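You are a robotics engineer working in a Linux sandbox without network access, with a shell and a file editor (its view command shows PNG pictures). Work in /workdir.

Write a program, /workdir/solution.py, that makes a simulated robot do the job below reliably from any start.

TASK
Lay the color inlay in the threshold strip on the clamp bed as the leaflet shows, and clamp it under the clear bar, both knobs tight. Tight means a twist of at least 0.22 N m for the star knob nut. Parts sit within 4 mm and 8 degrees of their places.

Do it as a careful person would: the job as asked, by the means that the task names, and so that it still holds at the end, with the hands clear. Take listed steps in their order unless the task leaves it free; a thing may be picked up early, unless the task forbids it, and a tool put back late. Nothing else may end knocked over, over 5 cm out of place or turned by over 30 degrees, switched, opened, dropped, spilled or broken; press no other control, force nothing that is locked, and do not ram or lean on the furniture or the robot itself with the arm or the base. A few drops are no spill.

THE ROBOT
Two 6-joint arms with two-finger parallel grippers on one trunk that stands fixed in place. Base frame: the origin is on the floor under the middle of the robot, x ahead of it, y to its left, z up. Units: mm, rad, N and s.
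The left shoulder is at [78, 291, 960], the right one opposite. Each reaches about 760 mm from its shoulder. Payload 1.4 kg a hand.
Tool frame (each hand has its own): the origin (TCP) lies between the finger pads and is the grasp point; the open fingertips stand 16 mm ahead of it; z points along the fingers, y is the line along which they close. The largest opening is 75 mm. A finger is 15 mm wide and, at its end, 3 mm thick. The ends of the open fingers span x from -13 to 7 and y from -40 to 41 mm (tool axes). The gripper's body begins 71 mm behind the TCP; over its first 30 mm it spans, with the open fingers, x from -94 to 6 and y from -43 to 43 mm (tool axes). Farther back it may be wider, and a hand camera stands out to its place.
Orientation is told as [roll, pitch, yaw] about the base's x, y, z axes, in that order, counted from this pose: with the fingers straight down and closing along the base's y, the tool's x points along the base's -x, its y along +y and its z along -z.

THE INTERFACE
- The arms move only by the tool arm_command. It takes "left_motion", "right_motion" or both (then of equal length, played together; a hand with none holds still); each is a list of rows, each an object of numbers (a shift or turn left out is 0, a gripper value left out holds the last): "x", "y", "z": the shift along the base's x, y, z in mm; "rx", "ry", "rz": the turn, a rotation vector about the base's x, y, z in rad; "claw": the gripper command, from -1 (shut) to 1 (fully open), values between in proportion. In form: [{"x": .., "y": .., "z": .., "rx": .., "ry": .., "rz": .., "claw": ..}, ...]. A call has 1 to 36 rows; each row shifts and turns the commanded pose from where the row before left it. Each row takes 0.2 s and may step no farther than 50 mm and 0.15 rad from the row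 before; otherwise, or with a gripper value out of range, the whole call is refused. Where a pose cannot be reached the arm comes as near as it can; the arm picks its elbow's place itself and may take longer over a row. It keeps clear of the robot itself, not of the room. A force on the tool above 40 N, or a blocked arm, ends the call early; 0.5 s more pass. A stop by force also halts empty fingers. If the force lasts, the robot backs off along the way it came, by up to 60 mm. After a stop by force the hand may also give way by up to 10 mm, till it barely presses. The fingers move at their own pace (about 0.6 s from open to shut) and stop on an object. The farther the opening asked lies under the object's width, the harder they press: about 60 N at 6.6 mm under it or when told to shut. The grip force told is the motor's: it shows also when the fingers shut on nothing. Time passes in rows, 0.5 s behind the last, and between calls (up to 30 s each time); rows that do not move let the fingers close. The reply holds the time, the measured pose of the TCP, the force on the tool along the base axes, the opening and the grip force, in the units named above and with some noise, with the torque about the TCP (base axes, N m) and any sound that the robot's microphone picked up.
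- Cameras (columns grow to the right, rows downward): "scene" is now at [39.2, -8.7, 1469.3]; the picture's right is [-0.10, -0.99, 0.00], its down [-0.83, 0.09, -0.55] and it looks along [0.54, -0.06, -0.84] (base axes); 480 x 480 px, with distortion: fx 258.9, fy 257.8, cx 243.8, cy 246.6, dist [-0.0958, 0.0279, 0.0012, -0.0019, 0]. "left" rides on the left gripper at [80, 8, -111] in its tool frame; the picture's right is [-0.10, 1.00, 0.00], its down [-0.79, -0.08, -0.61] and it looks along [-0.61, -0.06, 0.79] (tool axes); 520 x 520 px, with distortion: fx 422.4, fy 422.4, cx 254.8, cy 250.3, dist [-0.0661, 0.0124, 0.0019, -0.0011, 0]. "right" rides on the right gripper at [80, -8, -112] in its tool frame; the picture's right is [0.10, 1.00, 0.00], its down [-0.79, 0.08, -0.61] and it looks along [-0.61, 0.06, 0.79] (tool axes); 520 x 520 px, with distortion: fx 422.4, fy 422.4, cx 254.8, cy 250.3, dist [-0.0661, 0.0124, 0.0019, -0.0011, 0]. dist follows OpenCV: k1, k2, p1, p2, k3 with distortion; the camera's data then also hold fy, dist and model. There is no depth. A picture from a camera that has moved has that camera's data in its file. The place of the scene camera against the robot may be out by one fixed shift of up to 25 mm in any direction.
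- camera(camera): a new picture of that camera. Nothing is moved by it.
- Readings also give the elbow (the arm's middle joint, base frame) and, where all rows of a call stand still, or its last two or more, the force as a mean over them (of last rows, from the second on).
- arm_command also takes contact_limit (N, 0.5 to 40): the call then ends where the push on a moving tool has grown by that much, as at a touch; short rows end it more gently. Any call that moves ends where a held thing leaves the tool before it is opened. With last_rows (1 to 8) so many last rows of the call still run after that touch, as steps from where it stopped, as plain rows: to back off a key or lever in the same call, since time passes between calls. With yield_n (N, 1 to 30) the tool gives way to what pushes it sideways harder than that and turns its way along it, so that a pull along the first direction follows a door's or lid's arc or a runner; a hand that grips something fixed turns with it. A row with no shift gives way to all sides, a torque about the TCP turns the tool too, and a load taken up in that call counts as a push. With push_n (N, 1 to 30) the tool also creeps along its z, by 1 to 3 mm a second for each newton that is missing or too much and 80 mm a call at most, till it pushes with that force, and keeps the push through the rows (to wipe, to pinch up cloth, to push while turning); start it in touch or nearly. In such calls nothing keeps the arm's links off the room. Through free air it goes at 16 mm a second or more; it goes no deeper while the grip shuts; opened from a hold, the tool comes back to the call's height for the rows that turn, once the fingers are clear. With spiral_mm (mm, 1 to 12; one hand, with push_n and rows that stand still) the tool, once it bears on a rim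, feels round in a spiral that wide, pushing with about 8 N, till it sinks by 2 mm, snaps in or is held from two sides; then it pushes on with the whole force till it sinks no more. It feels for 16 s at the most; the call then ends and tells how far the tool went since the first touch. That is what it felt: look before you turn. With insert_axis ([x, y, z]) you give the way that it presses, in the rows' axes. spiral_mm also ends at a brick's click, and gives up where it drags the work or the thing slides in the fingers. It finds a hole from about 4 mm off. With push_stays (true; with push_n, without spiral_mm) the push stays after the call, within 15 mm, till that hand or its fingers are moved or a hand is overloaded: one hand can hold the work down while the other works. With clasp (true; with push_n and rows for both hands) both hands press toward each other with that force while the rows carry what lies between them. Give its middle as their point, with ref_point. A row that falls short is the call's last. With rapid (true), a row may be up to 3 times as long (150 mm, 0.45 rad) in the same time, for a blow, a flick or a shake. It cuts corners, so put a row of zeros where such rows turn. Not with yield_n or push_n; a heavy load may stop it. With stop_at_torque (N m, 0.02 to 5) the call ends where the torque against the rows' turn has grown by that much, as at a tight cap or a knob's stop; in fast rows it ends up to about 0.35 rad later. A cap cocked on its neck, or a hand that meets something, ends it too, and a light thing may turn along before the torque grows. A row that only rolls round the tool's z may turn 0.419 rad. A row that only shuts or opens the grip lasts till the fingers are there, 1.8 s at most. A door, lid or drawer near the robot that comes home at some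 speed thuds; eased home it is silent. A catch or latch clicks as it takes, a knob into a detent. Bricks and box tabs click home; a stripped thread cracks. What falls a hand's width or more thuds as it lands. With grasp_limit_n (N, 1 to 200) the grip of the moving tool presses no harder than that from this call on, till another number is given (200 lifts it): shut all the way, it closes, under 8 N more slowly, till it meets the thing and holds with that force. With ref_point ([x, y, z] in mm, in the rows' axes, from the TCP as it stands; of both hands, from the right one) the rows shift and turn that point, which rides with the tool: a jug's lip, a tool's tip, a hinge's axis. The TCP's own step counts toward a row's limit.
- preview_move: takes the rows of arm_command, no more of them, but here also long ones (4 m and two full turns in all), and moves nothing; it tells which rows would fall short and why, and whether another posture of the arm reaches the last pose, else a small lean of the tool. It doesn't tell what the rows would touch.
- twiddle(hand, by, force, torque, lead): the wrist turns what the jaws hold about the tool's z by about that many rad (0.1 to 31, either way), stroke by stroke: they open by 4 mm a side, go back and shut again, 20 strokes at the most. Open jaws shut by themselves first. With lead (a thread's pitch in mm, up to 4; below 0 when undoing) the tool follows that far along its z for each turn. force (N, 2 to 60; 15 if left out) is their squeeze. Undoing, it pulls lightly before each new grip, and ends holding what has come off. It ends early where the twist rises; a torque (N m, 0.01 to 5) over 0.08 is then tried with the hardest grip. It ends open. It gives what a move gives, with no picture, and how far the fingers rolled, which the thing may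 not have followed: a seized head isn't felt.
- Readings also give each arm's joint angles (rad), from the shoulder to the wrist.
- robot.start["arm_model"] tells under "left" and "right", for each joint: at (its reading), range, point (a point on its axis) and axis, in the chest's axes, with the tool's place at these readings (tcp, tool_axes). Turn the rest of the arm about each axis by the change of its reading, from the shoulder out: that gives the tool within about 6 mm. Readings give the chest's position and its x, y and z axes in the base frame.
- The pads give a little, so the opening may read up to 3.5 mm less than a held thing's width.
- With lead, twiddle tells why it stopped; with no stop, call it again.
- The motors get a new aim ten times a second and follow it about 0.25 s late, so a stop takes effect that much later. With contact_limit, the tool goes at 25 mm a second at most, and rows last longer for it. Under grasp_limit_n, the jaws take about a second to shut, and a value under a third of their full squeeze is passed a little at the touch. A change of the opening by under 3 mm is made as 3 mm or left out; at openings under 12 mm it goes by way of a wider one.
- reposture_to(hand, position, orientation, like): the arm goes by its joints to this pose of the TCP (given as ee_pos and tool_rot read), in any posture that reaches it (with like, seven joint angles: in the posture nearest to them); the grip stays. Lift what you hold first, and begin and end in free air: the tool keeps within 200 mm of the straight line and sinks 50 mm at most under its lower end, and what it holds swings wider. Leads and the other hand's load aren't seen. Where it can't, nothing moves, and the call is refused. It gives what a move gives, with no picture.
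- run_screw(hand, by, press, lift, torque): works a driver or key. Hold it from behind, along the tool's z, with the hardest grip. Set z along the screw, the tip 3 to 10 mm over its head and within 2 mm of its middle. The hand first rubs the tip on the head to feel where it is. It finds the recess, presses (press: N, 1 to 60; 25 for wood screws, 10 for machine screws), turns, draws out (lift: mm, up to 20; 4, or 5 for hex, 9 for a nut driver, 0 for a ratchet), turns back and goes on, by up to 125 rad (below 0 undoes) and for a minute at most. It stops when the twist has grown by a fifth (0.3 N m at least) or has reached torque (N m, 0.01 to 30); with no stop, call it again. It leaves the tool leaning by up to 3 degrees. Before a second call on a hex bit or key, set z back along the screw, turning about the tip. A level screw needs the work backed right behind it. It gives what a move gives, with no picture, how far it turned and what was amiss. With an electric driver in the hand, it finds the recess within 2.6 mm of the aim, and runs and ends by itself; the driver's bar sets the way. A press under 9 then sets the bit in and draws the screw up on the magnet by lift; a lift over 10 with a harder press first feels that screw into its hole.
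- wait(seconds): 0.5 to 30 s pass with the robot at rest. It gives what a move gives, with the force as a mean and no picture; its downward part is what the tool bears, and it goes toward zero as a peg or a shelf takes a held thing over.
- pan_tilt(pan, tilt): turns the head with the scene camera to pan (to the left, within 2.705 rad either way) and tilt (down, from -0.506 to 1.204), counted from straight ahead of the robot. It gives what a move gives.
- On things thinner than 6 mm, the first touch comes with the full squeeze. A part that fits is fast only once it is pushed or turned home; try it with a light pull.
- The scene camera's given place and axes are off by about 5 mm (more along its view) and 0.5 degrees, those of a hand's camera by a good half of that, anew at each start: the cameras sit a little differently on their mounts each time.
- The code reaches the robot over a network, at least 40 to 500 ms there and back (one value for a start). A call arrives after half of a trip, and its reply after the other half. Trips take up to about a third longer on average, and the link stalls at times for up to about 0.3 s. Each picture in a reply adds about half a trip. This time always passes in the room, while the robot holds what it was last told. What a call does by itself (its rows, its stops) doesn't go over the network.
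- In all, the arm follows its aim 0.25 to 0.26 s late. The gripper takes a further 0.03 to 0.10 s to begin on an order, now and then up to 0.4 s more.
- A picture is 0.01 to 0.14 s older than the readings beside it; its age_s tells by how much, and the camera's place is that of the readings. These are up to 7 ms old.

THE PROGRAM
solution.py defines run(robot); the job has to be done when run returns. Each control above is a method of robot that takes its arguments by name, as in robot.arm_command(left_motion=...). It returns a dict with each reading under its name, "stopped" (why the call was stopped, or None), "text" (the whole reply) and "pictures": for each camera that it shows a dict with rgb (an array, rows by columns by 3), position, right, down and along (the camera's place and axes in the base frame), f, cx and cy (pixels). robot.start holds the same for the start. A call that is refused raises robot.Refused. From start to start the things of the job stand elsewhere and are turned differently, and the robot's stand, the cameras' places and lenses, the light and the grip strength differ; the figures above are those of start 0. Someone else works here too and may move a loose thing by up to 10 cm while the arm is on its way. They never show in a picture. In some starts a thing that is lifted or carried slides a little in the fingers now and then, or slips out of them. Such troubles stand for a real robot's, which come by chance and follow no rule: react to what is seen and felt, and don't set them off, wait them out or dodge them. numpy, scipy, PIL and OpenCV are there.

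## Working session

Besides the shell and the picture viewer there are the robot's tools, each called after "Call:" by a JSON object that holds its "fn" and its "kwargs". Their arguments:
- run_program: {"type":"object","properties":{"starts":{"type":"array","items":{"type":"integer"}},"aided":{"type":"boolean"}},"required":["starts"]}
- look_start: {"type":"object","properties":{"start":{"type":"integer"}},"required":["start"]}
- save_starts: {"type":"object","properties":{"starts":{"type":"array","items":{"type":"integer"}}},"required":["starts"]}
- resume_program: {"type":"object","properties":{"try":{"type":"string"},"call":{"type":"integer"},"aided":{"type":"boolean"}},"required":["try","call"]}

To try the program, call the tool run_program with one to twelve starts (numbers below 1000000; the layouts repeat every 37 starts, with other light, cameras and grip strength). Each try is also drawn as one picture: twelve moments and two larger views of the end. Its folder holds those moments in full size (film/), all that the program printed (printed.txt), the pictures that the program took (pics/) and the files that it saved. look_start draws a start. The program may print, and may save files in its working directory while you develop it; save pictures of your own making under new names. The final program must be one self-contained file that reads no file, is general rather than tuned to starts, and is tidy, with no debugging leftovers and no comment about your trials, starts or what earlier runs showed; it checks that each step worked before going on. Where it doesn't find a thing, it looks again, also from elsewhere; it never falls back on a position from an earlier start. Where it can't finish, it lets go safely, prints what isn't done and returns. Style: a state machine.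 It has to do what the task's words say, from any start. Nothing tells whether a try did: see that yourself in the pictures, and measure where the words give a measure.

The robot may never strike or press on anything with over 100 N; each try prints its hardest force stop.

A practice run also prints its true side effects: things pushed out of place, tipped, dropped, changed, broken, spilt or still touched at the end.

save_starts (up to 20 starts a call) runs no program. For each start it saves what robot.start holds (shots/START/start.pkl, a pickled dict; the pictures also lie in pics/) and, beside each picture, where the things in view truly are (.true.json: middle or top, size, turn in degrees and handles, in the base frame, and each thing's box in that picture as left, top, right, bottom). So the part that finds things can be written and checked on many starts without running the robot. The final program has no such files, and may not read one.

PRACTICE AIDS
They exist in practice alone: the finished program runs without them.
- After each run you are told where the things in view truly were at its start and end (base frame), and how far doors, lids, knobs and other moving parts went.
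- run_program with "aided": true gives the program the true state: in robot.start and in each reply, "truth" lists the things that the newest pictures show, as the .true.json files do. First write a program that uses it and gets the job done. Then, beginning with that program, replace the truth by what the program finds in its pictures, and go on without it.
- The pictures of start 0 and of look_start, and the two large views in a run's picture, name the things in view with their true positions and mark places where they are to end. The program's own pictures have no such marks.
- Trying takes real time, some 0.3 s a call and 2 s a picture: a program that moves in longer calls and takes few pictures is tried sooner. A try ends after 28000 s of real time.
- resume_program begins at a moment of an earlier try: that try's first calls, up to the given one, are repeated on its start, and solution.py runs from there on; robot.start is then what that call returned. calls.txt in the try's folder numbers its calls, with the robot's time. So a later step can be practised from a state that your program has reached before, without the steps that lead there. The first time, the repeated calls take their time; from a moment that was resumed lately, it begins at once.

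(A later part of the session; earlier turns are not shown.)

```bash
cd /workdir && cat src/60_bench.py
```

```text
# ----------------------------------------------------------------- the bench

PARKED = np.array([-0.85, 0.08, 1.65, 1.35, math.pi / 2, -0.5])
FIRST_LOOKS = [((0, -20, 10), 430, 0, 0.3), ((0, -100, 10), 260, -1.2, 0.2), ((0, -100, 10), 250, 1.6, 0.5),
               ((-130, -40, 0), 380, 0, 0), ((130, -70, 0), 380, 0, 0.3), ((-110, -330, 0), 380, 0, 0),
               ((60, -330, 0), 380, 0, 0.1)]
SIGHT_LINE = unit([0.0, -0.28, 1.0])
TABLE_TOP = Solid(box(3000, 3000, -100, TABLE), 1e3)
LEAFLET = Solid([(x, y, z) for x, z in ((229, -60), (290, 280), (500, 280), (500, -60)) for y in (-330, 330)], 1e3)
TUB = Solid(np.add(box(240, 200, TABLE, 70), (175, 558, 0)), 1e3)
BED_SIDES = Solid(box(96, 344, -50, 50), 1e3)
STUD_ROOM = [Solid(np.add(box(12, 12, 0, STUD_TOP), (0, y, 0)), 1e3) for y in (STUD_PLACE, -STUD_PLACE)]
FIXED = [(solid, np.eye(4)) for solid in (TABLE_TOP, LEAFLET, TUB, BOARD, BED, *STUD_ROOM)]


def finger_points(opening):
    points = []
    for z in (FINGER_LENGTH, 12, 6, 0, -7, -15, -25, -36, -47, -54, -70):
        far = np.interp(z, (-54, -47, -36, 12.4, FINGER_LENGTH), (-93, -70, -52, -7.5, -6.5))
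        thick = np.interp(z, (-54, -12, 13, FINGER_LENGTH), (25, 7.6, 3.3, 2.6))
        points += [(x, y, z) for x in np.linspace(far, FINGER_EDGE, int((FINGER_EDGE - far) / 9) + 2) for y in (0, thick)]
    return np.vstack(both_fingers(points, opening))


def hand_points(arm, opening):
    """Points on the hand's surface, in the tool frame."""
    body = np.stack(grid(np.linspace(-94, 6, 10), np.linspace(-43, 43, 9), [-71]), axis=1)
    back = np.stack(grid([-95, -44, 7], [-43, 0, 43], [-95]), axis=1)
    wrist = np.stack(grid([-74, -44, -14], [-30, 0, 30], [-120, -145, -170, -200]), axis=1)
    camera = apply(arm.mount, np.stack(grid([-15, 0, 15], [-15, 0, 15], [2, -25]), axis=1))
    return np.vstack([finger_points(opening), body, back, wrist, camera, between((0, 0, -119), (60, 0, -119), (0, 0.5, 1))])


def clearance(poses, points, obstacles):
    """For each pose of a cloud of points, its least distance from the obstacles."""
    placed = [(apply(T, solid.corners), solid.planes @ inverse(T), solid.fillet) for solid, T in obstacles]

    def least_gaps(some):
        cloud, least = apply(some, points), np.full(len(some), 60.0)
        low, high = cloud.min(axis=(0, 1)) - 60, cloud.max(axis=(0, 1)) + 60
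        for corners, planes, fillet in placed:
            if np.all(corners.max(axis=0) > low) and np.all(corners.min(axis=0) < high):
                gaps = (planes[:, :3] @ cloud.reshape(-1, 3).T + planes[:, 3:]).max(axis=0) - fillet
                least = np.minimum(least, gaps.reshape(len(some), -1).min(axis=1))
        return least

    return in_batches(least_gaps, poses, 2 + 30000 // len(points))


def redness(colour):
    return np.log((colour[..., 0] + 4) / (colour[..., 1] + 4))


def warmth(colour):
    return np.log((colour[..., 0] + 4) / (colour[..., 2] + 4))


class Bench:
    """The board with its bed and loose things, as far as they are known, and the arms over it."""

    def __init__(self, robot):
        self.robot = robot
        self.arms = [Arm(robot, "left"), Arm(robot, "right")]
        self.things = [Thing(kind) for kind in (STRIP, *PIECES, *PIECES, BAR, KNOB, KNOB)]
        self.bed_redness, self.light = {}, {}

    def all_of(self, kind):
        return [thing for thing in self.things if thing.kind is kind]

    def inlaid(self):
        return [thing for thing in self.things if thing.laid and thing.kind in PIECES]

    def bodies(self, without=()):
        return [(solid, thing.T) for thing in self.things for solid in thing.kind.solids
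                if thing.T is not None and thing not in without]

    def obstacles(self, without=()):
        return FIXED + self.bodies(without)

    def fixture_outline(self, camera):
        least_red = self.bed_redness[camera]

        def bed(inside, outside):
            red = redness(inside)
            return logistic(15 * (red - least_red)) * logistic(20 * (red - redness(outside) - 0.12))

        def board(inside, outside):
            return logistic(25 * (warmth(inside) - warmth(outside) - 0.12)) * logistic(15 * (least_red - redness(inside)))

        def outline(view, eye, reach):
            parts = [(BED, bed, 1.5), (BOARD, board, 3.0)]
            if reach < 5 and np.linalg.norm(eye) < 450:
                parts += [(solid, None, 1.5) for solid in PINS + STUDS]
            covers = self.covers()
            for solid, likeness, margin in parts:
                points, tangents, out = edge_points(solid, eye)
                keep = view.is_free(view.project(points))
                others = [cover for cover in covers if cover[0] is not solid and (likeness or cover[0] is not BED)]
                keep[keep] = unhidden(points[keep], eye, others, margin, margin + 2)
                yield points[keep], tangents[keep], out[keep], likeness

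        return outline

    def search_bed(self, view, camera, T, doubt):
        """Finds the bed from afar as the red patch of the right shape."""
        red = redness(cv2.blur(view.image, (3, 3))) * (view.image[..., 0] > 60)
        found = []
        for least_red in (0.22, 0.28, 0.34, 0.40, 0.46, 0.52):
            for blob in blobs(view, red > least_red, 600)[:3]:
                start = T
                if camera == "scene":
                    start = pose(view.on_level([blob.middle], BOARD_HEIGHT)[0], T[:3, :3])
                rough, cost = blob.fit(BED.corners * 1.01, start, doubt)
                if cost < 60:
                    self.bed_redness[camera] = float(np.median(red[blob.mask > 0])) - 0.13
                    fit = fit_edges([view], rough, self.fixture_outline(camera), doubt, (6, 4, 2, 2), start)
                    found.append((fit.count, self.bed_redness[camera], fit))
        if not found or max(f[0] for f in found) < 80:
            return None
        _, self.bed_redness[camera], fit = max(found, key=lambda f: f[0])
        return fit

    def find_bed(self):
        """Places the robot against the bench with the head's camera."""
        for head in (None, (0.0, 0.95), (0.35, 0.9), (-0.35, 0.9), (0.0, 0.7)):
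            if head:
                self.robot.pan_tilt(pan=head[0], tilt=head[1])
            view = View(self.robot.camera(camera="scene")["pictures"]["scene"])
            record(view, "scene")  #dbg
            fit = self.search_bed(view, "scene", np.eye(4), spread(40, 40, 15, 0.012, 0.012, 0.15))
            if fit and fit.share > 0.65:
                log("bed", fit.T[:3, 3], np.degrees(heading(fit.T)), fit.share, fit.count, self.bed_redness)  #dbg
                place = pose([*fit.T[:2, 3], (fit.T[2, 3] + BOARD_HEIGHT) / 2], rot_z(heading(fit.T)))
                for arm in self.arms:
                    arm.model = Calibration(arm.side, inverse(place))
                return
        raise Setback("the clamp bed is not in sight")

    def survey(self):
        """Teaches each arm where it truly is, and finds the loose things."""
        for arm in self.arms:
            mount, share = find_mount(arm, self.robot.start["pictures"][arm.name])
            if share > 0.4:
                arm.mount = mount
            start = arm.q
            arm.sweep(lambda shares: between(start, PARKED, shares))
        self.find_bed()
        views = []
        for arm in self.arms:
            for (x, y, z), away, yaw, slant in FIRST_LOOKS:
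                view = self.look_at(arm, (x, y * arm.side, z), away, yaw * arm.side, slant)
                if view is not None:
                    self.notice(view)
                    views.append(view)
        for kind in (STRIP, BAR):
            self.all_of(kind)[0].T = match_slab([view for view in views if view.wood is not None], kind, self.covers())
        self.search(self.things, None, views, rounds=1)

    def look(self, arm):
        """A picture from the hand, its place pinned down by the bed and board where they show."""
        view = View(self.robot.camera(camera=arm.name)["pictures"][arm.name])
        arm.model.last_miss = np.eye(4)
        hide_fingers(view, arm)
        view.T = arm.tool @ arm.mount
        self.carry(arm)
        to_origin = np.eye(6)
        to_origin[:3, 3:] = np.cross(np.eye(3), arm.tool[:3, 3])
        doubt = 2 * to_origin @ arm.model.doubt(arm.q) @ to_origin.T
        if arm.name in self.bed_redness:
            fit = self.follow_bed(view, arm.name, doubt)
        else:
            fit = self.search_bed(view, arm.name, np.eye(4), doubt)
        view.pinned = fit is not None and fit.count >= 25 and fit.share > 0.55
        before = arm.tool  #dbg
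        if view.pinned:
            view.T = inverse(fit.T) @ view.T
            arm.model.learn(arm.q, view.T @ inverse(arm.mount), to_origin.T @ fit.information @ to_origin)
            self.carry(arm)
        self.weigh_light(view, arm.name)
        log("look", len(VIEWS), arm.name, fit and (round(fit.share, 2), fit.count), "at", arm.tool[:3, 3], "moved", show(offset(arm.tool, before)))  #dbg
        record(view, arm.name, arm)  #dbg
        return view

    def covers(self, without=()):
        return [(solid, np.eye(4)) for solid in (BED, *STUDS)] + self.bodies(without)

    def in_sight(self, view, points, without=()):
        seen = view.is_free(view.project(points))
        seen[seen] = unhidden(points[seen], view.T[:3, 3], self.covers(without), 2.0, 0.0)
        return seen

    def weigh_light(self, view, camera):
        """Takes the board's wood as the picture's measure of colour, or else that of the last picture."""
        pixels = view.project(BARE_WOOD[self.in_sight(view, BARE_WOOD)])
        if len(pixels) > 25:
            wood = view.sample(pixels[None])[0]
            self.light[camera] = (np.median(hues(wood), axis=0), np.percentile(hues(wood) @ TINT, 30),
                                  0.94 * np.percentile(wood[:, 0], 95))
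        view.wood, view.untinted, view.glare = self.light.get(camera, (None, 0.0, 255.0))

    def follow_bed(self, view, camera, doubt):
        """Finds the bed and the board near where the arm's model puts them."""
        point = view.on_level([(view.size[0] / 2, 150)], 0)[0]
        J = np.c_[np.eye(3), -np.cross(np.eye(3), point)]
        pixels = math.sqrt(np.trace(J @ doubt @ J.T)) * view.focal[0] / np.linalg.norm(point - view.T[:3, 3])
        fits = []
        for widen in (1, 2.5):
            reaches = narrowing(min(50, widen * max(10, 2 * pixels)))
            fits.append(fit_edges([view], np.eye(4), self.fixture_outline(camera), doubt * widen ** 2, reaches))
            if fits[0].share > 0.85:
                break
        return fits[-1] if fits[-1].share > fits[0].share + 0.04 else fits[0]

    @staticmethod
    def carry(arm):
        if arm.held:
            arm.held.T = arm.tool @ arm.in_hand

    def moving_points(self, arm, opening=None):
        points = hand_points(arm, arm.opening if opening is None else opening)
        if arm.held:
            points = np.vstack([points, apply(arm.in_hand, arm.held.kind.surface)])
        return points

    @staticmethod
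    def hull(arm, margin):
        """An obstacle round the arm, from its hand to its shoulder."""
        points = [*apply(arm.tool, hand_points(arm, arm.opening)), apply(arm.model.base, shoulder(arm.side))]
        return Solid(points, 1e3, fillet=margin), np.eye(4)

    def travel(self, arm, T, opening=None, step=42.0):
        """Goes to T through free air, by the joints, lifting the shoulder as far as things require."""
        start, end = arm.aim, arm.joints(T)
        points, obstacles = self.moving_points(arm), self.obstacles([arm.held]) + [self.hull(self.other(arm), 10)]

        def joints(shares, lift):
            q = between(start, end + arm.lag.sag * bool(arm.held), logistic(9 * (shares - 0.5)) * 1.0225 - 0.01125 if lift else shares)
            q[:, 1] -= lift * np.sin(math.pi * shares) ** 0.7
            return q

        shares, ways = np.linspace(0, 1, 25), []
        for lift in (0, 0.06, 0.12, 0.2, 0.3, 0.45):
            room = clearance(arm.model.tool(joints(shares, lift)), points, obstacles)
            wanted = np.minimum(22, np.minimum(room[0] + 90 * shares, room[-1] + 90 * (1 - shares)) - 4)
            ways.append((min(0, (room - wanted).min()), -lift))
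            if ways[-1][0] == 0:
                break
        lift = -max(ways)[1]
        arm.sweep(lambda shares: joints(np.clip(shares, 0, 1), lift), step, opening)
        self.carry(arm)

    def park(self, arm):
        if abs(arm.q - PARKED).max() > 0.1:
            self.travel(arm, arm.model.tool(PARKED))

    def use(self, arm):
        """Clears the bench of the other arm."""
        self.park(self.other(arm))

    def other(self, arm):
        return self.arms[arm is self.arms[0]]

    def vantage(self, arm, point, away, yaw=None, slant=0.0, busy=None):
        """A pose from which the hand's camera has the point in sight, clear of a busy hand; or None."""
        yaws, leans, ranges = grid(degrees(-180, 170, 10), degrees(-45, 30, 7.5), away * np.array([1, 1.2, 1.45]))
        R = attitude(yaws, leans)
        sight = R @ arm.mount[:3, :3] @ SIGHT_LINE
        eyes = point - ranges[:, None] * sight
        poses = pose(eyes - R @ arm.mount[:3, 3], R)
        q, usable = arm.model.joints(poses)
        cost = 2 * abs(np.arccos(-sight[:, 2]) - slant) + 3 * (ranges / away - 1)
        cost += 0.25 * np.linalg.norm(q - arm.q, axis=1) if yaw is None else abs(wrap(yaws - yaw))
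        points, obstacles = self.moving_points(arm), self.obstacles([arm.held])
        if busy:
            hand = apply(busy.tool, hand_points(busy, busy.opening)[len(finger_points(0)):])
            usable &= ~Solid(hand, 1e3).hides(point, eyes, 15)
            cost += 1.5 * abs(sight @ np.cross(UP, busy.tool[:3, 1]))
            obstacles.append(self.hull(busy, 45))
        for some in np.array_split(np.argsort(cost + 1e3 * ~usable)[:usable.sum()], 1 + usable.sum() // 40):
            if len(some) and len(clear := some[clearance(poses[some], points, obstacles) > 25]):
                return poses[clear[0]]
        return None

    def look_at(self, arm, point, away, yaw=None, slant=0.0):
        T = self.vantage(arm, np.array(point, float), away, yaw, slant)
        if T is None:
            return None
        self.use(arm)
        self.travel(arm, T)
        return self.look(arm)

    def notice(self, view, wanted=None):
        """Brings the small loose parts up to date with a picture; the wanted one is measured anew."""
        if view.wood is None:
            return
        spots, eye = seeds(view), view.T[:3, 3]
        loose = [thing for thing in self.things if not thing.kind.long and not thing.laid
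                 and thing not in (arm.held for arm in self.arms)]

        def shows_at(thing, colour, pixel, within):
            body = [(solid, thing.T) for solid in thing.kind.solids]
            return thing.kind.colour == colour and not unhidden(view.on_level([pixel], TABLE), eye, body, within, 0.0)[0]

        def is_known(colour, pixel):
            return any(shows_at(thing, colour, pixel, 1) for thing in self.things if thing.T is not None)

        for thing in (thing for thing in loose if thing.T is not None):
            plain = unit(eye - thing.middle)[2] > 0.6 and self.shows_whole(view, thing.kind, thing.T, [thing])
            if thing is wanted or plain and not any(shows_at(thing, *spot, 15) for spot in spots):
                spots.append((thing.kind.colour, view.project(thing.middle + 5 * UP)))
                thing.forget()
        missing = [thing for thing in loose if thing.T is None]
        found = [self.identify(view, colour, pixel, alike) for colour, pixel in spots
                 if (alike := [thing for thing in missing if thing.kind.colour == colour]) and not is_known(colour, pixel)]
        for _, kind, T in sorted(filter(None, found), key=lambda match: -match[0]):
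            middle, alike = apply(T, kind.middle), [thing for thing in missing if thing.T is None and thing.kind is kind]
            if alike and not is_known(kind.colour, view.project(middle)):
                thing = min(alike, key=lambda thing: 150 if thing.last_place is None else np.linalg.norm(thing.last_place - middle))
                thing.T = T
                log("  found", kind.name, _, thing.middle, np.degrees(heading(T)), np.degrees(tilt(T)))  #dbg

    def identify(self, view, colour, pixel, missing):
        """The worth, kind and pose of what shows at the pixel, or None. Only a thing that has been moved can be on the bed."""
        found = []
        by_bed = clearance(pose(view.on_level([pixel], 25)[0]), np.zeros((1, 3)), [(BED, np.eye(4))]) < 20
        for kind in (kind for kind in (*PIECES, KNOB) if kind.colour == colour):
            if self.in_sight(view, view.on_level([pixel], 6))[0]:
                worth, share, T = match(view, kind, pixel)
                found.append((worth, kind, T, worth > 5 and share > 0.62 and self.shows_whole(view, kind, T)))
            if by_bed and any(thing.last_place is not None for thing in missing):
                relief = Relief([(BED, np.eye(4)), *self.bodies([thing for thing in self.things if not thing.laid])])
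                worth, share, T = match_perched(view, kind, pixel, relief, self.covers())
                found.append((worth, kind, T, worth > 10 and share > 0.76 and self.shows_whole(view, kind, T, self.things)))
        *best, sure = max(found, key=lambda match: match[0], default=[False])
        return best if sure else None

    def shows_whole(self, view, kind, T, without=()):
        near = np.linalg.norm(T[:3, 3] - view.T[:3, 3]) < 500
        return near and self.in_sight(view, apply(T, kind.surface), without).mean() > 0.9

    def search(self, things, near=None, views=(), rounds=3):
        """Looks over the bench, outward from near and from ever other sides, till the things are found."""
        views = list(views)
        xs, ys = grid(np.arange(-200, 221, 30), np.arange(-480, 481, 30))
        cells = np.c_[xs, ys, 0 * xs + 3.0]
        left_out = [(TUB, np.eye(4))] + [(BED, np.eye(4))] * (near is None)
        cells = cells[clearance(pose(cells), np.zeros((1, 3)), left_out) > 12]
        surround = np.array([(0, 0, 0), (22, 0, 0), (-22, 0, 0), (0, 22, 0), (0, -22, 0)])
        order = np.hypot(*((cells - (near if near is not None else (-20, 0, 0)))[:, :2] * (1, 0.6)).T)
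        for away, slant, turn in ((400, 0.15, 0.0), (300, 0.45, 0.9), (260, 0.2, -0.9))[:rounds]:
            unseen, counted = np.ones(len(cells), bool), len(views) if turn else 0
            while True:
                for view in views[counted:]:
                    free = view.is_free(view.project(cells[:, None] + surround)).all(axis=1)
                    unseen &= ~(free & (np.linalg.norm(cells - view.T[:3, 3], axis=1) < 1.2 * away))
                if len(views) > counted:
                    for thing in things:
                        if thing.T is None and thing.kind.long:
                            thing.T = match_slab([v for v in views[-8:] if v.wood is not None], thing.kind, self.covers())
                counted = len(views)
                if all(thing.T is not None for thing in things):
                    return
                if not unseen.any():
                    break
                first = np.argmin(order + 1e4 * ~unseen)
                group = unseen & (np.linalg.norm(cells - cells[first], axis=1) < 0.3 * away)
                unseen[first] = False
                point = cells[group].mean(axis=0)
                arm = self.nearest_arm(point)
                view = self.look_at(arm, point, away, turn * arm.side, slant)
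                if view is not None:
                    self.notice(view)
                    views.append(view)

    def nearest_arm(self, point):
        return min(self.arms, key=lambda arm: np.linalg.norm(apply(arm.model.base, shoulder(arm.side)) - point))
```

```bash
cd /workdir && cat src/70_plan.py
```

```text
# ----------------------------------------------------------------- planning grips

LEANS = degrees(-54, 48, 6)
FINGER_PROFILE = np.array([(x, 0, z) for z in np.arange(FINGER_LENGTH, -20, -1.0)
                           for x in np.arange(FINGER_EDGE, np.interp(z, (-36, 12.4, 17), (-51, -7.5, -6.5)) - 0.1, -0.5)])
STROKE, HOVER = math.radians(120), 20.0
STAGE = [np.array((x, y, 0.0)) for x in (-122, -145, -98) for y in range(-180, 181, 45)]

Grips = collections.namedtuple("Grips", "T opening cost fit_to_lay swung")
Plan = collections.namedtuple("Plan", "cost arm T opening swung")


def raised(T, height):
    """A hand's pose backed off square to its closing axis."""
    return shifted(T, height * unit(UP - T[..., :3, 1] * T[..., 2:3, 1]))


def finger_end(lean):
    """The middle of what a leaning finger covers with its last 7 mm, at the height of its lowest point."""
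    points = FINGER_PROFILE @ attitude(0, lean).T
    bottom = points[:, 2].min()
    covered = points[points[:, 2] < bottom + 7, 0]
    return (covered.min() + covered.max()) / 2, 0, bottom


FINGER_ENDS = np.array([finger_end(lean) for lean in LEANS])


def fingertips(R, depth):
    """For each attitude of the shut fingers: the middle of their last few mm, at the height of their lowest point."""
    tips = apply(pose(R=R), finger_points(0.0))
    bottom = tips[..., 2:].min(axis=1)
    touch = tips[..., 2:] < bottom[:, None] + depth
    return np.c_[(tips[..., :2] * touch).sum(axis=1) / touch.sum(axis=1), bottom]


def posture_cost(arm, poses, margin=0.08):
    """Least for postures with the elbow bent, the wrist off its stops and a good view; infinite out of reach."""
    q, reachable = arm.model.joints(poses, margin)
    near_stop = np.maximum(0.25 - np.minimum(q - JOINT_LOW, JOINT_HIGH - q), 0).sum(axis=-1)
    cost = 3 * np.maximum(1.05 - q[..., 2], 0) + 15 * np.maximum(0.85 - q[..., 2], 0) + 2 * np.maximum(q[..., 2] - 2.4, 0) + 3 * near_stop
    grazing = np.maximum(0.7 + poses[..., 2, :3] @ unit(15 * UP - arm.mount[:3, 3]), 0)
    return np.where(reachable, cost + 4 * grazing + 2 * (1 + poses[..., 2, 2]), np.inf)


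def grips(thing):
    """Hand poses that close on the thing where it lies, flush with its sides or askew, so that it swings flush."""
    kind, found = thing.kind, []
    cloud = apply(thing.T, kind.rim[::2])

    def widths(levels):
        local = apply(inverse(levels), cloud)
        return 2 * np.where(abs(local[..., 0]) < 18, abs(local[..., 1]), 0).max(axis=1)

    for jaw in kind.jaws:
        x, y, z = thing.T[:3, :3] @ jaw.axis
        flip, lean, skew, slant, shift, depth = grid((1, -1), range(len(LEANS)), np.radians(jaw.skews),
                                                     np.radians((0, 10, -10, 20, -20)), jaw.shifts, (-1.5, 0.2, 3))
        roll = flip * np.arcsin(np.clip(z, -1, 1)) + slant
        bite = jaw.half_height + depth - 17 * abs(np.sin(slant))
        keep = (abs(roll) < 0.85) & (bite > 3) & ((skew == 0) & (slant == 0) | (shift == 0) | kind.long)
        flip, lean, skew, slant, shift, depth, roll, bite = (a[keep] for a in (flip, lean, skew, slant, shift, depth, roll, bite))
        yaw = np.arctan2(-flip * x, flip * y)
        level = pose(apply(thing.T, jaw.centre + np.outer(shift, (1, 0, 0))), rot_z(yaw + skew) @ rot_x(roll))
        T = level @ pose(-FINGER_ENDS[lean] - np.outer(depth, UP), attitude(0, LEANS[lean]))
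        width = in_batches(widths, level, 500)
        cost = 3 * abs(skew) + 4 * abs(slant) + 0.3 * abs(np.minimum(bite, 9.5) - 6.25) + (not jaw.fit_to_lay)
        cost += abs(shift) / 50 + (shift / 70) ** 4
        fit_to_lay = jaw.fit_to_lay & (abs(slant) < 0.2) & ((skew == 0) | kind.long)
        swung = level @ inverse(pose(level[:, :3, 3], rot_z(yaw) @ rot_x(roll - slant))) @ thing.T
        found.append((T, np.minimum(width + 12, FULL_OPENING), cost, fit_to_lay, swung))
    return Grips(*(np.concatenate(column) for column in zip(*found)))


def hand_room(arm, poses, openings, obstacles):
    """The least distance of the hand from the obstacles, for each pose and its opening."""
    room, openings = np.zeros(len(poses)), np.broadcast_to(np.ceil(np.divide(openings, 3)) * 3, len(poses))
    for opening in np.unique(openings):
        room[openings == opening] = clearance(poses[openings == opening], hand_points(arm, opening), obstacles)
    return room


def room_cost(room, least=0.8):
    return np.where(room > least, 0.5 * np.maximum(2.5 - room, 0), np.inf)


def worst_within(cost, steps):
    """For costs round a circle, along the first axis: the greatest on the way clockwise from each."""
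    return np.max([np.roll(cost, k, axis=0) for k in range(steps + 1)], axis=0)


def cheapest(cost, count):
    order = np.argsort(cost)[:count]
    return order[np.isfinite(cost[order])]


class Planner:
    """Chooses hands and grips that bring a thing to its goal, by way of the board's front if need be."""

    def __init__(self, bench, thing, goal):
        self.bench, self.thing, self.kind, self.goal = bench, thing, thing.kind, goal
        self.goals = goal @ pose(R=rot_z(np.arange(0, math.tau - 0.1, math.radians(15) if self.kind is KNOB else self.kind.period)))
        self.tried, self.onward = [], None

    def laying(self, arm, in_hand):
        """For each pose of the thing in the hand: the cost of laying it down at the goal, and which goal that is.

        A grip that is only planned has to leave some spare for how it will really turn out.
        """
        poses, spare = self.goals[:, None] @ inverse(in_hand), float(arm.held is None)
        cost = posture_cost(arm, poses, 0.04 + 0.06 * spare)
        if self.kind is KNOB:
            cost = np.minimum(worst_within(cost, 8), worst_within(cost, 5) + 2.5)
        cost[~arm.model.joints(shifted(poses, 45 * UP), 0.02 + 0.05 * spare)[1]] = np.inf
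        cost[:, abs(inverse(in_hand)[:, 0, 3]) > 100 - 8 * spare] = np.inf
        if self.kind in PIECES:
            cost[:, apply(inverse(in_hand), [HEEL])[:, 0, 2] < 7 + 3 * spare] = np.inf
        width = 2 * abs(apply(in_hand[0], self.kind.rim)[:, 1]).max() if self.kind is KNOB else 2 * self.kind.corners[:, 1].max()
        neighbours = [thing for thing in self.bench.inlaid() if thing is not self.thing and self.kind in PIECES]
        can = np.isfinite(cost)
        if can.any():
            obstacles = self.bench.obstacles([self.thing, *neighbours])
            cost[can] += room_cost(hand_room(arm, poses[can], min(width, 40 if self.kind is KNOB else 99) + 6, obstacles), spare - 1)
        if neighbours and can.any():
            bodies = [(thing.kind.solids[0], thing.T) for thing in neighbours]
            cost[can] += 0.8 * np.clip(0.5 - clearance(poses[can], finger_points(PIECE_WIDTH - 4), bodies), 0, 2.5)
            cost[can] += room_cost(hand_room(arm, poses[can], PIECE_WIDTH + 6, bodies))
        return cost.min(axis=0), self.goals[cost.argmin(axis=0)]

    def stage_places(self):
        """Free places at the board's front, and the cost of going on from each at each heading."""
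        yaws = degrees(0, 345, 15)
        poses = pose(np.array(STAGE)[:, None], rot_z(yaws))
        room = clearance(poses, self.kind.surface + 2 * UP, self.bench.bodies([self.thing]) + [(BED, np.eye(4))])
        cost = np.where(room > 14, np.maximum(45 - room, 0) / 15, np.inf)
        cost[off_board(apply(poses, self.kind.corners)).max(axis=-1) > -3] = np.inf
        if self.onward is None:
            upright = Thing(self.kind)
            upright.T = np.eye(4)
            options, self.onward = grips(upright), np.full(cost.shape, 8.0)
            use = options.fit_to_lay & (options.T[:, 2, 2] < -0.8) & (options.cost < 1.2)
            for arm in self.bench.arms:
                laying = self.laying(arm, inverse(options.T[use]) @ options.swung[use])[0] + options.cost[use]
                for k in cheapest(laying, 24):
                    self.onward = np.minimum(self.onward, laying[k] + posture_cost(arm, poses @ options.T[use][k]))
        return cost + self.onward

    def staging(self, arm, in_hand):
        """For each pose of the thing in the hand: the cost of putting it down at the front, and the hand's pose for that."""
        places = self.stage_places()
        attitudes = attitude(*grid(degrees(-180, 165, 15), degrees(-42, 42, 14), degrees(-45, 45, 15)))
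        best_cost, best_pose = np.full(len(in_hand), np.inf), np.zeros_like(in_hand)
        R = attitudes[:, None] @ in_hand[:, :3, :3]
        tip = np.arccos(np.clip(R[..., 2, 2], -1, 1))
        righting = rot_exp(unit(np.cross(R[..., 2], UP)) * np.where(tip < 0.2, tip, 0)[..., None])
        R, hand = righting @ R, righting @ attitudes[:, None]
        tip = np.where(tip < 0.2, 0, tip)
        turn = np.rint(np.degrees(np.arctan2(R[..., 1, 0] - R[..., 0, 1], R[..., 0, 0] + R[..., 1, 1])) / 15).astype(int) % 24
        grip = (R @ (inverse(in_hand)[:, :3, 3] - self.kind.middle)[..., None])[..., 0]
        grip[..., 2] -= lowest(R, self.kind.corners - self.kind.middle)
        fall = np.maximum(1.5 - grip[..., 2] - lowest(hand, finger_points(40)), 0)
        grip[..., 2] += fall
        own = 4 * tip + 6 * logistic(10 * (tip - 0.85)) + 0.3 * fall
        for place in cheapest(places.min(axis=1), 6):
            reach = posture_cost(arm, pose(STAGE[place] + 15 * UP, attitudes))
            cost = own + reach[:, None] + places[place][turn]
            for _ in range(3):
                k, n = cost.argmin(axis=0), np.arange(len(in_hand))
                poses = pose(STAGE[place] + grip[k, n], hand[k, n])
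                total = cost[k, n] - np.where(np.isfinite(cost[k, n]), reach[k], 0) + posture_cost(arm, poses)
                total += room_cost(hand_room(arm, poses, 45, self.bench.obstacles([self.thing])), 0.2)
                better = total < best_cost
                best_cost[better], best_pose[better] = total[better], poses[better]
                cost[k, n] = np.inf
        return best_cost, best_pose

    def swing_cost(self, swung):
        """A long thing that swings in the grip may brush the bed's side or the leaflet's foot, but nothing loose."""
        cost = np.where(clearance(swung, self.kind.surface, self.bench.bodies([self.thing])) > 3, 0, np.inf)
        for solid, most in ((BED_SIDES, 8), (LEAFLET, 30)):
            depth = np.maximum(-clearance(swung, self.kind.rim, [(solid, np.eye(4))]), 0)
            cost += np.where(depth < most, depth / 5, np.inf)
        return np.where(abs(swung - self.thing.T).max(axis=(1, 2)) < 0.01, 0, cost)

    def pick(self, hovering=None):
        """The best grip on the thing where it lies, or None; a hand that hovers over it is preferred."""
        options, plans, candidates = grips(self.thing), [], []
        obstacles, in_hand = self.bench.obstacles([self.thing]), inverse(options.T) @ options.swung
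        for arm in self.bench.arms:
            margin = 0.03 if arm is hovering else 0.08
            cost = options.cost + posture_cost(arm, options.T, margin)
            cost[~arm.model.joints(raised(options.T, 45), margin / 2)[1]] = np.inf
            if hovering:
                cost += np.minimum(np.linalg.norm(offset(options.T, arm.tool)[:, 3:], axis=1), 1) if arm is hovering else 1
            for tried in self.tried:
                cost += 2.0 * (np.linalg.norm(offset(options.T, tried) * (0.03, 0.03, 0.03, 1, 1, 1), axis=1) < 0.4)
            some = cheapest(cost, 700)
            if len(some):
                cost[some] += room_cost(hand_room(arm, options.T[some], options.opening[some], obstacles))
                if self.kind.long:
                    cost[some] += self.swing_cost(options.swung[some])
                some = some[cheapest(cost[some], 700)]
                candidates.append((arm, some, cost))
                direct = some[options.fit_to_lay[some]][:250]
                if len(direct):
                    total = cost[direct] + self.laying(arm, in_hand[direct])[0]
                    plans.append((total.min(), arm, direct[total.argmin()]))
        if min([plan[0] for plan in plans], default=np.inf) > 4:
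            for arm, some, cost in candidates:
                some = some[:: 1 + len(some) // 90]
                if len(some):
                    total = 2.5 + cost[some] + self.staging(arm, in_hand[some])[0]
                    plans.append((total.min(), arm, some[total.argmin()]))
        cost, arm, k = min(plans, key=lambda plan: plan[0], default=(np.inf, None, None))
        return Plan(cost, arm, options.T[k], options.opening[k], options.swung[k]) if np.isfinite(cost) else None
```

```bash
cd /workdir && cat src/80_work.py
```

```text
# ----------------------------------------------------------------- handling

STRIP_PLACE = shifted(ACROSS, BED_TOP * UP)
BAR_PLACE = shifted(STRIP_PLACE, (GROOVE_FLOOR + PIECE_HEIGHT) * UP)
KEPT_DOWN = 1.3


def screwed(T, angle):
    """A knob's pose after turning it down its thread by an angle, or by each of several."""
    return T @ pose(np.multiply.outer(angle, -UP * PITCH / math.tau), rot_z(-angle))


def inward_of(seat):
    """The way from a seat toward the middle of the groove, in the strip's frame."""
    return -np.sign(seat[0, 3]) * np.eye(3)[0]


def flush(kind, in_hand):
    """The pose in the hand that a thing takes if the pads square it up."""
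    jaw = max(kind.jaws, key=lambda jaw: abs(in_hand[1, :3] @ jaw.axis))
    axis = in_hand[:3, :3] @ jaw.axis
    grip = apply(inverse(in_hand), 12 * UP) * (1, 0, 1) if kind.long else jaw.centre
    R = rot_exp(np.cross(axis, (0, np.sign(axis[1]), 0))) @ in_hand[:3, :3]
    return pose(apply(in_hand, grip) * (1, 0, 1) - R @ grip, R)


class Worker:
    """The single acts of the job: taking a thing, putting it down, laying it in its place."""

    def __init__(self, bench):
        self.bench = bench
        self.strip = bench.all_of(STRIP)[0]

    def place_of(self, kind, place):
        if kind is KNOB:
            return pose((0, STUD_PLACE * (1 - 2 * place), STUD_TOP))
        return self.strip.T @ kind.seats[place] if kind in PIECES else STRIP_PLACE if kind is STRIP else BAR_PLACE

    def remeasure(self, thing, view):
        """Fits a resting thing anew in a picture; it is forgotten if it is not there."""
        self.bench.notice(view, thing)
        if thing.kind.long:
            T = refit_slab([view], thing.kind, thing.T, self.bench.covers([thing]), 14, 0.6)
            thing.forget()
            thing.T = T

    def grasp(self, planner):
        """Looks closely at the thing and closes a hand on it. Returns the plan that was followed."""
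        bench, thing, looked = self.bench, planner.thing, None
        for _ in range(4):
            plan = planner.pick(looked)
            if plan is None:
                if not thing.laid:
                    self.drag_clear(thing)
                raise Setback(f"no grip on the {thing.kind.name} is in reach")
            arm = plan.arm
            log("plan", thing.kind.name, arm.name, plan.cost, describe(plan.T), plan.T[:3, 3], plan.opening)  #dbg
            if looked is arm and np.all(np.less(distance(raised(plan.T, 45), arm.tool), (30, 0.35))):
                break
            bench.use(arm)
            bench.travel(arm, raised(plan.T, 45), FULL_OPENING)
            self.remeasure(thing, bench.look(arm))
            if thing.T is None:
                raise Setback(f"the {thing.kind.name} is not where it was")
            looked = arm
        planner.tried.append(plan.T)
        arm.move(raised(plan.T, 17), 10, plan.opening)
        arm.settle(raised(plan.T, 11), 1.5)
        if np.linalg.norm(arm.press(plan.T, step=4)[:3]) > 1.3:
            arm.press(plan.T)
        arm.relax()
        if offset(arm.tool, plan.T)[2] > 2:
            arm.press(shifted(plan.T, -UP))
        log("  at grip", show(offset(arm.tool, plan.T)))  #dbg
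        arm.set_opening(0, thing.kind.force)
        log("  closed", arm.opening, show(offset(arm.tool, plan.T)))  #dbg
        if not max(6, plan.opening - (50 if thing.kind.long else 28)) < arm.opening < plan.opening - 3:
            self.release(arm, plan.opening)
            raise Setback(f"the grip on the {thing.kind.name} missed")
        return plan

    def take(self, planner):
        """Grips and lifts the thing. Returns the arm that holds it."""
        bench, thing, plan = self.bench, planner.thing, self.grasp(planner)
        arm, unswung = plan.arm, inverse(plan.arm.tool) @ thing.T
        arm.held, arm.in_hand = thing, inverse(arm.tool) @ plan.swung
        if thing.kind.long:
            arm.lag.load_changed()
        arm.move(shifted(arm.tool, (36 if thing.kind.long else 30) * UP))
        self.fit_held(arm, [bench.look(arm)], [unswung, flush(thing.kind, arm.in_hand)], 0.25 if thing.kind is BAR else 0.45)
        return arm

    def fit_held(self, arm, views, others=(), least_share=0.45):
        """Measures how the held thing sits in the hand, starting from how it last did and from some other poses."""
        thing, kind, starts = arm.held, arm.held.kind, [arm.in_hand, *others]
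        turn = 0.02 if kind.long else 2.5 / kind.radius
        doubt = in_axes(arm.tool[:3, :3], spread(2.5, 1.5, 2, turn / 3, turn / 2, turn / 2))
        fit = best_fit(views, kind, arm.tool @ np.array(starts), doubt, self.bench.covers([thing]), 10)
        if fit.share < 0.7 and not kind.long:
            x, z, dip = grid((0, -4, 4), (0, 4), np.radians((0, -12, 12, -25, 25)))
            slid = pose(np.c_[x, 0 * x, z + 12], rot_y(dip)) @ pose(-12 * UP) @ arm.in_hand
            other = best_fit(views, kind, arm.tool @ slid, doubt, self.bench.covers([thing]), 6)
            fit = other if other.share > fit.share + 0.15 else fit
        log("  held", fit.share, fit.count, "moved", show(offset(inverse(arm.tool) @ fit.T, arm.in_hand)), "opening", arm.opening)  #dbg
        if arm.opening < 6 or fit.share < least_share:
            raise Setback(f"the {kind.name} does not sit in the hand as it should")
        thing.T, arm.in_hand = fit.T, inverse(arm.tool) @ fit.T

    def release(self, arm, opening=None, rise=40):
        """Opens the fingers a little and draws the hand up."""
        self.bench.carry(arm)
        if arm.held and arm.held.kind.long:
            arm.lag.unload()
        arm.relax(down=KEPT_DOWN * bool(arm.held))
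        arm.set_opening(arm.opening + 11 if opening is None else opening)
        arm.held = None
        arm.move(raised(arm.tool, rise), 8)
        arm.play([], 3, FULL_OPENING)

    def back_off(self, arm):
        """Draws a hand up from where it was stopped; what it has lost is forgotten, and what is stuck is let go."""
        arm.play([], 2)
        self.bench.carry(arm)
        if arm.held and arm.opening < 6:
            arm.held.forget()
            arm.held = None
            arm.lag.unload()
        T = arm.tool
        if not arm.held:
            if T[2, 3] < STUD_TOP + 40 and arm.opening < FULL_OPENING - 5:
                self.release(arm)
            elif T[2, 3] < STUD_TOP:
                arm.move(raised(T, 30), 8)
        elif arm.model.joints(shifted(T, 25 * UP))[1] and arm.press(shifted(T, 25 * UP))[2] < -14:
            arm.press(T)
            self.release(arm)

    def put_aside(self, arm, planner):
        """Puts the held thing down at the board's front, as upright as the hand can turn it.

        A long thing that touches down with one end is pressed on, so that it swivels level in the grip.
        """
        bench, thing = self.bench, arm.held
        cost, poses = planner.staging(arm, arm.in_hand[None])
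        if not np.isfinite(cost[0]):
            raise Setback(f"there is no place to put the {thing.kind.name} down")
        log("stage", cost[0], describe(poses[0]), poses[0][:3, 3], np.degrees(tilt(poses[0] @ arm.in_hand)))  #dbg
        bench.use(arm)
        bench.travel(arm, shifted(poses[0], 25 * UP))
        bench.look(arm)
        arm.move(shifted(poses[0], 10 * UP))
        arm.press(shifted(poses[0], -UP), -0.5 * UP)
        flat = shifted(poses[0], (6 - apply(poses[0], finger_points(arm.opening))[:, 2].min()) * UP)
        if thing.kind.long and flat[2, 3] < poses[0][2, 3] - 10 and arm.model.joints(flat, 0.02)[1]:
            arm.press(flat, step=5)
            arm.in_hand = inverse(flat) @ pose(thing.T[:3, 3] * (1, 1, 0), rot_z(heading(thing.T)))
        self.release(arm)
        self.remeasure(thing, bench.look(arm))

    def set_down(self, arm):
        """Lowers the held thing over the front of the board till it touches, and lets go."""
        with contextlib.suppress(Setback):
            self.bench.travel(arm, pose((STAGE[0][0], arm.tool[1, 3], STUD_TOP + 60), arm.tool[:3, :3]))
        with contextlib.suppress(Setback):
            while arm.tool[2, 3] > TABLE and arm.press(shifted(arm.tool, -12 * UP))[2] < 5:
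                pass
        self.release(arm)

    def hand_at(self, arm, T, height=0.0):
        return shifted(T, np.multiply.outer(height, UP)) @ inverse(arm.in_hand)

    def post_observer(self, arm, point):
        """Brings the other hand to where its camera sees a point near the busy one. Returns the hands that look."""
        bench, other = self.bench, self.bench.other(arm)
        T = bench.vantage(other, point, 220, None, 0.6, arm)
        if T is None:
            return [arm]
        bench.travel(other, T, FULL_OPENING)
        return [arm, other]

    def lay_slab(self, arm, goal, clear):
        """Brings the strip or the bar over its pins or studs, lines it up under both cameras and lowers it."""
        bench, thing = self.bench, arm.held
        bench.travel(arm, self.hand_at(arm, goal, STUD_TOP + 12 - goal[2, 3]))
        ends = np.outer((1, -1), (thing.kind.size[0] / 2 - 18, 0, 0))
        lookers = self.post_observer(arm, np.array([0, arm.side * ends[0, 0], goal[2, 3] + clear + 15]))
        slid = [arm.in_hand @ pose((slide, 0, 0)) for slide in range(-72, 73, 8)]
        dipped = [arm.in_hand @ inverse(grip) @ pose(R=rot_y(dip)) @ grip for dip in np.radians((-9, -6, -3, 3, 6, 9))
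                  for grip in [pose(-inverse(arm.in_hand)[:3, 3] * (1, 0, 0))]]
        self.fit_held(arm, [bench.look(looker) for looker in lookers], [*slid, *dipped, flush(thing.kind, arm.in_hand)])

        def height():
            bench.carry(arm)
            log("  ends", apply(inverse(goal) @ thing.T, ends).ravel())  #dbg
            return apply(thing.T, ends)[:, 2].max() - goal[2, 3]

        turns = np.linspace(0, 2 * math.tau, 20)
        rattle = np.c_[np.c_[np.cos(turns), np.sin(turns)] * 1.5 * np.sin(turns / 4)[:, None] ** 2, np.full(20, -2.0)]
        for aside in [(0, 0), (0, 0), (0, 3), (0, -3), (2, 0), (-2, 0), (0, 6), (0, -6)]:
            aim = shifted(goal, (*aside, 0))
            arm.move(self.hand_at(arm, aim, clear + 6))
            self.fit_held(arm, [bench.look(looker) for looker in lookers])
            log("  over", show(offset(thing.T, goal)))  #dbg
            arm.settle(self.hand_at(arm, aim, clear + 3), 0.6)
            arm.press(self.hand_at(arm, aim, clear - 7), -UP)
            if height() < clear - 3:
                arm.follow(self.hand_at(arm, aim, np.maximum(np.linspace(clear - 7, 7 - clear, 20), 0)), rattle, 2)
                self.fit_held(arm, [bench.look(looker) for looker in lookers])
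                if height() < max(3, clear - 7):
                    self.release(arm)
                    thing.T = STRIP_PLACE if thing is self.strip else goal
                    return
        raise Setback(f"the {thing.kind.name} does not go down in its place")

    def tamp(self, point, force, drag=None):
        """Presses down on a point with shut fingers, which may then drag it along. Returns how far above it they bore."""
        bench, ways = self.bench, []
        R = attitude(*grid(degrees(-180, 165, 15), degrees(-42, 42, 14), degrees(-45, 45, 15)))
        poses = pose(point - fingertips(R, 1.0), R)
        for arm in bench.arms:
            cost = np.maximum(posture_cost(arm, poses), posture_cost(arm, shifted(poses, 45 * UP)))
            cost += room_cost(hand_room(arm, shifted(poses, 5 * UP), 0, bench.obstacles()))
            ways.append((cost.min(), arm, poses[cost.argmin()]))
        cost, arm, T = min(ways, key=lambda way: way[0])
        if not np.isfinite(cost):
            raise Setback("no finger reaches there")
        bench.use(arm)
        bench.travel(arm, shifted(T, 45 * UP), FULL_OPENING)
        bench.look(arm)
        arm.set_opening(0, 30)
        arm.move(shifted(T, 24 * UP))
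        height = arm.press(T, -force * UP)[2]
        if drag is not None:
            arm.press(shifted(T, drag), -force * UP)
        arm.relax()
        arm.move(shifted(arm.tool, 40 * UP), 8)
        arm.play([], 3, FULL_OPENING)
        log("  tamped", point, describe(T), height)  #dbg
        return height

    def drag_clear(self, thing):
        """Draws a thing that no grip can get round into the open."""
        ways = 25 * rot_z(degrees(0, 330, 30))[:, :, 0]
        obstacles = [(BED, np.eye(4)), *self.bench.bodies([thing])]
        room = clearance(shifted(thing.T, ways + 2 * UP), thing.kind.surface, obstacles) - 0.05 * ways[:, 0]
        top = apply(thing.T, thing.kind.crowns[(thing.kind.rests[:, 2] @ thing.T[2, :3]).argmax()])
        self.tamp(top, 6 if thing.kind.long else 2, ways[room.argmax()])
        thing.forget()

    def bar_is_seated(self, bar):
        """Whether the bar lies round its studs and flat on the pieces, by a look at both ends, and if in doubt by feel."""
        bench, ends = self.bench, np.outer((1, -1), (STUD_PLACE, 0, 0))
        views = [bench.look_at(bench.nearest_arm(end), end, 220, None, 0.6) for end in apply(BAR_PLACE, ends)]
        views, covers = [view for view in views if view], bench.covers([bar])
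        starts = [BAR_PLACE @ pose((a + b) / 2 * UP, rot_y((b - a) / (2 * STUD_PLACE)))
                  for a, b in itertools.product((0, 6, 12, 19), repeat=2)]
        fit = best_fit(views, BAR, starts, spread(2, 2, 2, 0.015, 0.01, 0.01), covers, 8)
        off = abs(apply(fit.T, ends) - apply(BAR_PLACE, ends)).max()
        log("  bar", fit.share, fit.count, (apply(fit.T, ends) - apply(BAR_PLACE, ends)).ravel())  #dbg
        seated = fit.share > 0.45 and off < 2.5
        if not seated and best_fit(views, BAR, [BAR_PLACE], spread(1, 1, 1, 0.003, 0.003, 0.003), covers, 3).share > 0.25:
            seated = all([-6 < self.tamp(point, 3) < 2.5 for point in apply(BAR_PLACE, 0.7 * ends + BAR_SIZE[2] * UP)])
        bar.T = BAR_PLACE if seated else fit.T
        return seated

    def start_knob(self, arm, goal):
        """Sets a knob on its stud and gives it one stroke, till a light pull shows that the thread has it."""
        bench, knob = self.bench, arm.held
        bench.travel(arm, self.hand_at(arm, goal, HOVER))
        for aside in [(0, 0), (0, 0), (2.5, 0), (-2.5, 0), (0, 2.5), (0, -2.5)]:
            aim = shifted(goal, (*aside, 0))
            arm.move(self.hand_at(arm, aim, 9))
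            self.fit_held(arm, [bench.look(arm)])
            arm.settle(self.hand_at(arm, aim, 3))
            if arm.press(self.hand_at(arm, aim, -1), -2 * UP)[2] > 5:
                raise Setback("something is in the way of the knob")
            turns = np.linspace(0, STROKE, 25)
            turns = turns[np.cumprod(arm.model.joints(self.hand_at(arm, screwed(aim, turns)), 0.02)[1] | (turns < 0.5)) > 0]
            arm.follow(self.hand_at(arm, screwed(aim, turns), -1), -2 * UP)
            T = arm.tool
            if arm.press(T, 3 * UP)[2] < 4:
                arm.press(T)
                self.release(arm, rise=HOVER)
                knob.T = screwed(goal, turns[-1])
                return
            arm.follow(self.hand_at(arm, aim @ pose(R=rot_z(-turns[::-1])), 9))
        raise Setback("the knob does not take its thread")

    def knob_is_on(self, view, knob):
        """Whether the knob that was let go shows upright on its stud; if it does, its turn is taken from the picture."""
        fit = best_fit([view], KNOB, screwed(knob.T, np.radians((0, -15, 15))), spread(1, 1, 1, 0.01, 0.01, 0.2),
                       self.bench.covers([knob]), 6)
        log("  knob", fit.share, fit.count, show(offset(fit.T, knob.T)))  #dbg
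        if fit.share < 0.4:
            return False
        knob.T = screwed(knob.T, -offset(fit.T, knob.T)[5])
        return True

    def fit_inlay(self, view):
        """Fits the strip and the pieces in it as one body, so that they agree with this picture."""
        bench, parts = self.bench, [self.strip] + self.bench.inlaid()
        outlines = [(part.seat, thing_outline(part.kind, part.T, bench.covers([part]))) for part in parts]

        def outline(view, eye, reach):
            for M, own in outlines:
                for points, tangents, out, likeness in own(view, apply(inverse(M), eye), reach):
                    yield apply(M, points), tangents @ M[:3, :3].T, out @ M[:3, :3].T, likeness

        starts = [(self.strip.T, narrowing(8)), *((shifted(STRIP_PLACE, (0, y, 0)), (4, 2, 2)) for y in (-1.5, 0, 1.5))]
        doubt = spread(0.7, 0.7, 0.3, 0.002, 0.002, 0.005)
        fit = max((fit_edges([view], T, outline, doubt, reaches, STRIP_PLACE) for T, reaches in starts), key=lambda fit: fit.count)
        log("  inlay", fit.share, fit.count, show(offset(fit.T, STRIP_PLACE)))  #dbg
        if fit.share > 0.5:
            for part in parts:
                part.T = fit.T @ part.seat
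        return fit

    def lay_piece(self, arm, goal):
        """Sets a piece into the groove by feel, and lets go once a picture shows it between the walls.

        It comes down tipped, a little aside and inward of its seat, so that its near edge is sure to
        enter. That edge is drawn against its wall, the piece is levelled and slid out to its neighbour.
        Where the fingers lean so far that their heels straddle the inlay, those are kept over its middle.
        """
        bench, piece, kind = self.bench, arm.held, arm.held.kind
        seat = inverse(self.strip.T) @ goal
        inward, slides = inward_of(seat), np.arange(-2, 12, 0.25)
        ends = [(solid, self.strip.T) for solid in STRIP.solids[3:]]
        ends += [(laid.kind.solids[0], self.strip.T @ shifted(laid.seat, laid.gap * inward_of(laid.seat))) for laid in bench.inlaid()]
        room = clearance(self.strip.T @ shifted(seat, np.outer(slides, inward)), kind.rim, ends)
        gap, home, snug = slides[np.minimum(room, 4).argmax()], slides[(room > 0).argmax()], room.max() < 4
        near_side, heel = -np.sign(goal[0, 1]), apply(inverse(arm.in_hand), HEEL)
        outward, to_wall = -self.strip.T[:3, :3] @ inward, near_side * goal[:3, 1]
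        swivel = -1 / heel[0] if heel[2] < PIECE_HEIGHT + 6 else 0.0

        def hand(height, aside, slide, tip=math.radians(4.5)):
            across = -near_side * aside
            T = pose((kind.slant * across, across, height), rot_z(swivel * across) @ rot_x(-near_side * tip))
            return self.hand_at(arm, self.strip.T @ shifted(seat, slide * inward) @ T)

        log("  gap", gap, home, room.max(), heel)  #dbg
        bench.travel(arm, hand(40, 2.5, gap))
        for aside, along in ((2.5, 0), (2.5, 0), (1.5, 1), (3.5, -1), (1.0, 1.8), (2.5, -1.8), (2.0, 0)):
            arm.move(hand(18, aside, gap + along))
            view = bench.look(arm)
            self.fit_inlay(view)
            self.fit_held(arm, [view])
            arm.settle(hand(16, aside, gap + along), 0.8 if snug else 1.5)
            if not snug:
                arm.settle(hand(7, aside, gap + along), 1.0)
            if arm.press(hand(1, aside, gap + along), -1.0 * UP)[2] > 5:
                continue
            arm.press(hand(1.2, -0.5, gap + along), 1.6 * to_wall - 0.7 * UP)
            if snug:
                arm.press(hand(0.4, -0.5, gap + along, math.radians(1)), 1.7 * to_wall - UP)
            arm.press(hand(0, -0.5, gap + along, 0), 0.8 * to_wall - 1.8 * UP)
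            for push in (1.6, 2.8):
                arm.press(hand(0, 0, gap if snug else home, 0), push * outward * (not snug) - UP)
                arm.relax(down=KEPT_DOWN)
                self.fit_inlay(bench.look(arm))
                off = apply(inverse(self.strip.T), piece.T[:3, 3]) - seat[:3, 3]
                log("  set", off @ inward, off)  #dbg
                if snug or off @ inward < 1.6 or abs(off[1]) > 1.5:
                    break
            if abs(off[1]) < 1.5 and off[2] < 3 and -3 < off @ inward < gap + 2:
                return self.release(arm)
        raise Setback(f"the {kind.name} does not go into the groove")

    def slide_inward(self, piece, slide):
        """Slides a laid piece a little way toward the middle of the groove."""
        arm, way = self.grasp(Planner(self.bench, piece, piece.T)).arm, inward_of(piece.seat)
        inward, start = self.strip.T[:3, :3] @ way, arm.tool
        for force in (0.0, 0.3, 0.6, 1.0):
            short = -arm.press(shifted(start, slide * inward), force * inward + 0.2 * UP)[:3] @ inward
            if short < 0.7:
                break
        piece.seat = shifted(piece.seat, (slide - short) * way)
        piece.T = self.strip.T @ piece.seat
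        self.release(arm)

    def shows_seated(self, piece, view):
        """Whether a piece looks like lying in its seat, and no more like riding on either rim."""
        inward, covers, fits = inward_of(piece.seat), self.bench.covers([piece]), []
        seat, doubt = self.strip.T @ piece.seat, spread(0.4, 2, 0.15, 0.003, 0.003, 0.02)
        for side, slide, aside in [*itertools.product([0], (0, 2.5, 5), [0]), *itertools.product((1, -1), (0, 4), (1.2, 3, 5, 8))]:
            T = self.strip.T @ shifted(piece.seat, slide * inward) @ pose((0, side * aside, 1.5 * abs(side)), rot_x(0.1 * side))
            fit = fit_edges([view], T, thing_outline(piece.kind, T, covers), doubt, (3, 2, 2))
            aside = apply(inverse(seat), fit.T[:3, 3])[1]
            possible = side * aside > 0.3 if side else abs(aside) < 1.2
            fits.append((fit.count * fit.share * possible, fit))
        (worth, seated), (riding, _) = (max(some, key=lambda found: found[0]) for some in (fits[:3], fits[3:]))
        piece.gap = (seated.T[:3, 3] - seat[:3, 3]) @ self.strip.T[:3, :3] @ inward
        log("  lies", seated.share, seated.count, "ratio", riding / (worth + 1e-6), "slide", piece.gap)  #dbg
        return seated.share > 0.6 and riding < 1.22 * worth and piece.gap > -1.8

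    def piece_is_seated(self, piece, view):
        """Whether the piece shows in its seat in this picture, or else in one from the front, where riding shows best."""
        if self.shows_seated(piece, view):
            return True
        view = self.bench.look_at(self.bench.nearest_arm(piece.middle), piece.middle, 190, 0.0, 0.55)
        return bool(view and self.fit_inlay(view) and self.shows_seated(piece, view))
```

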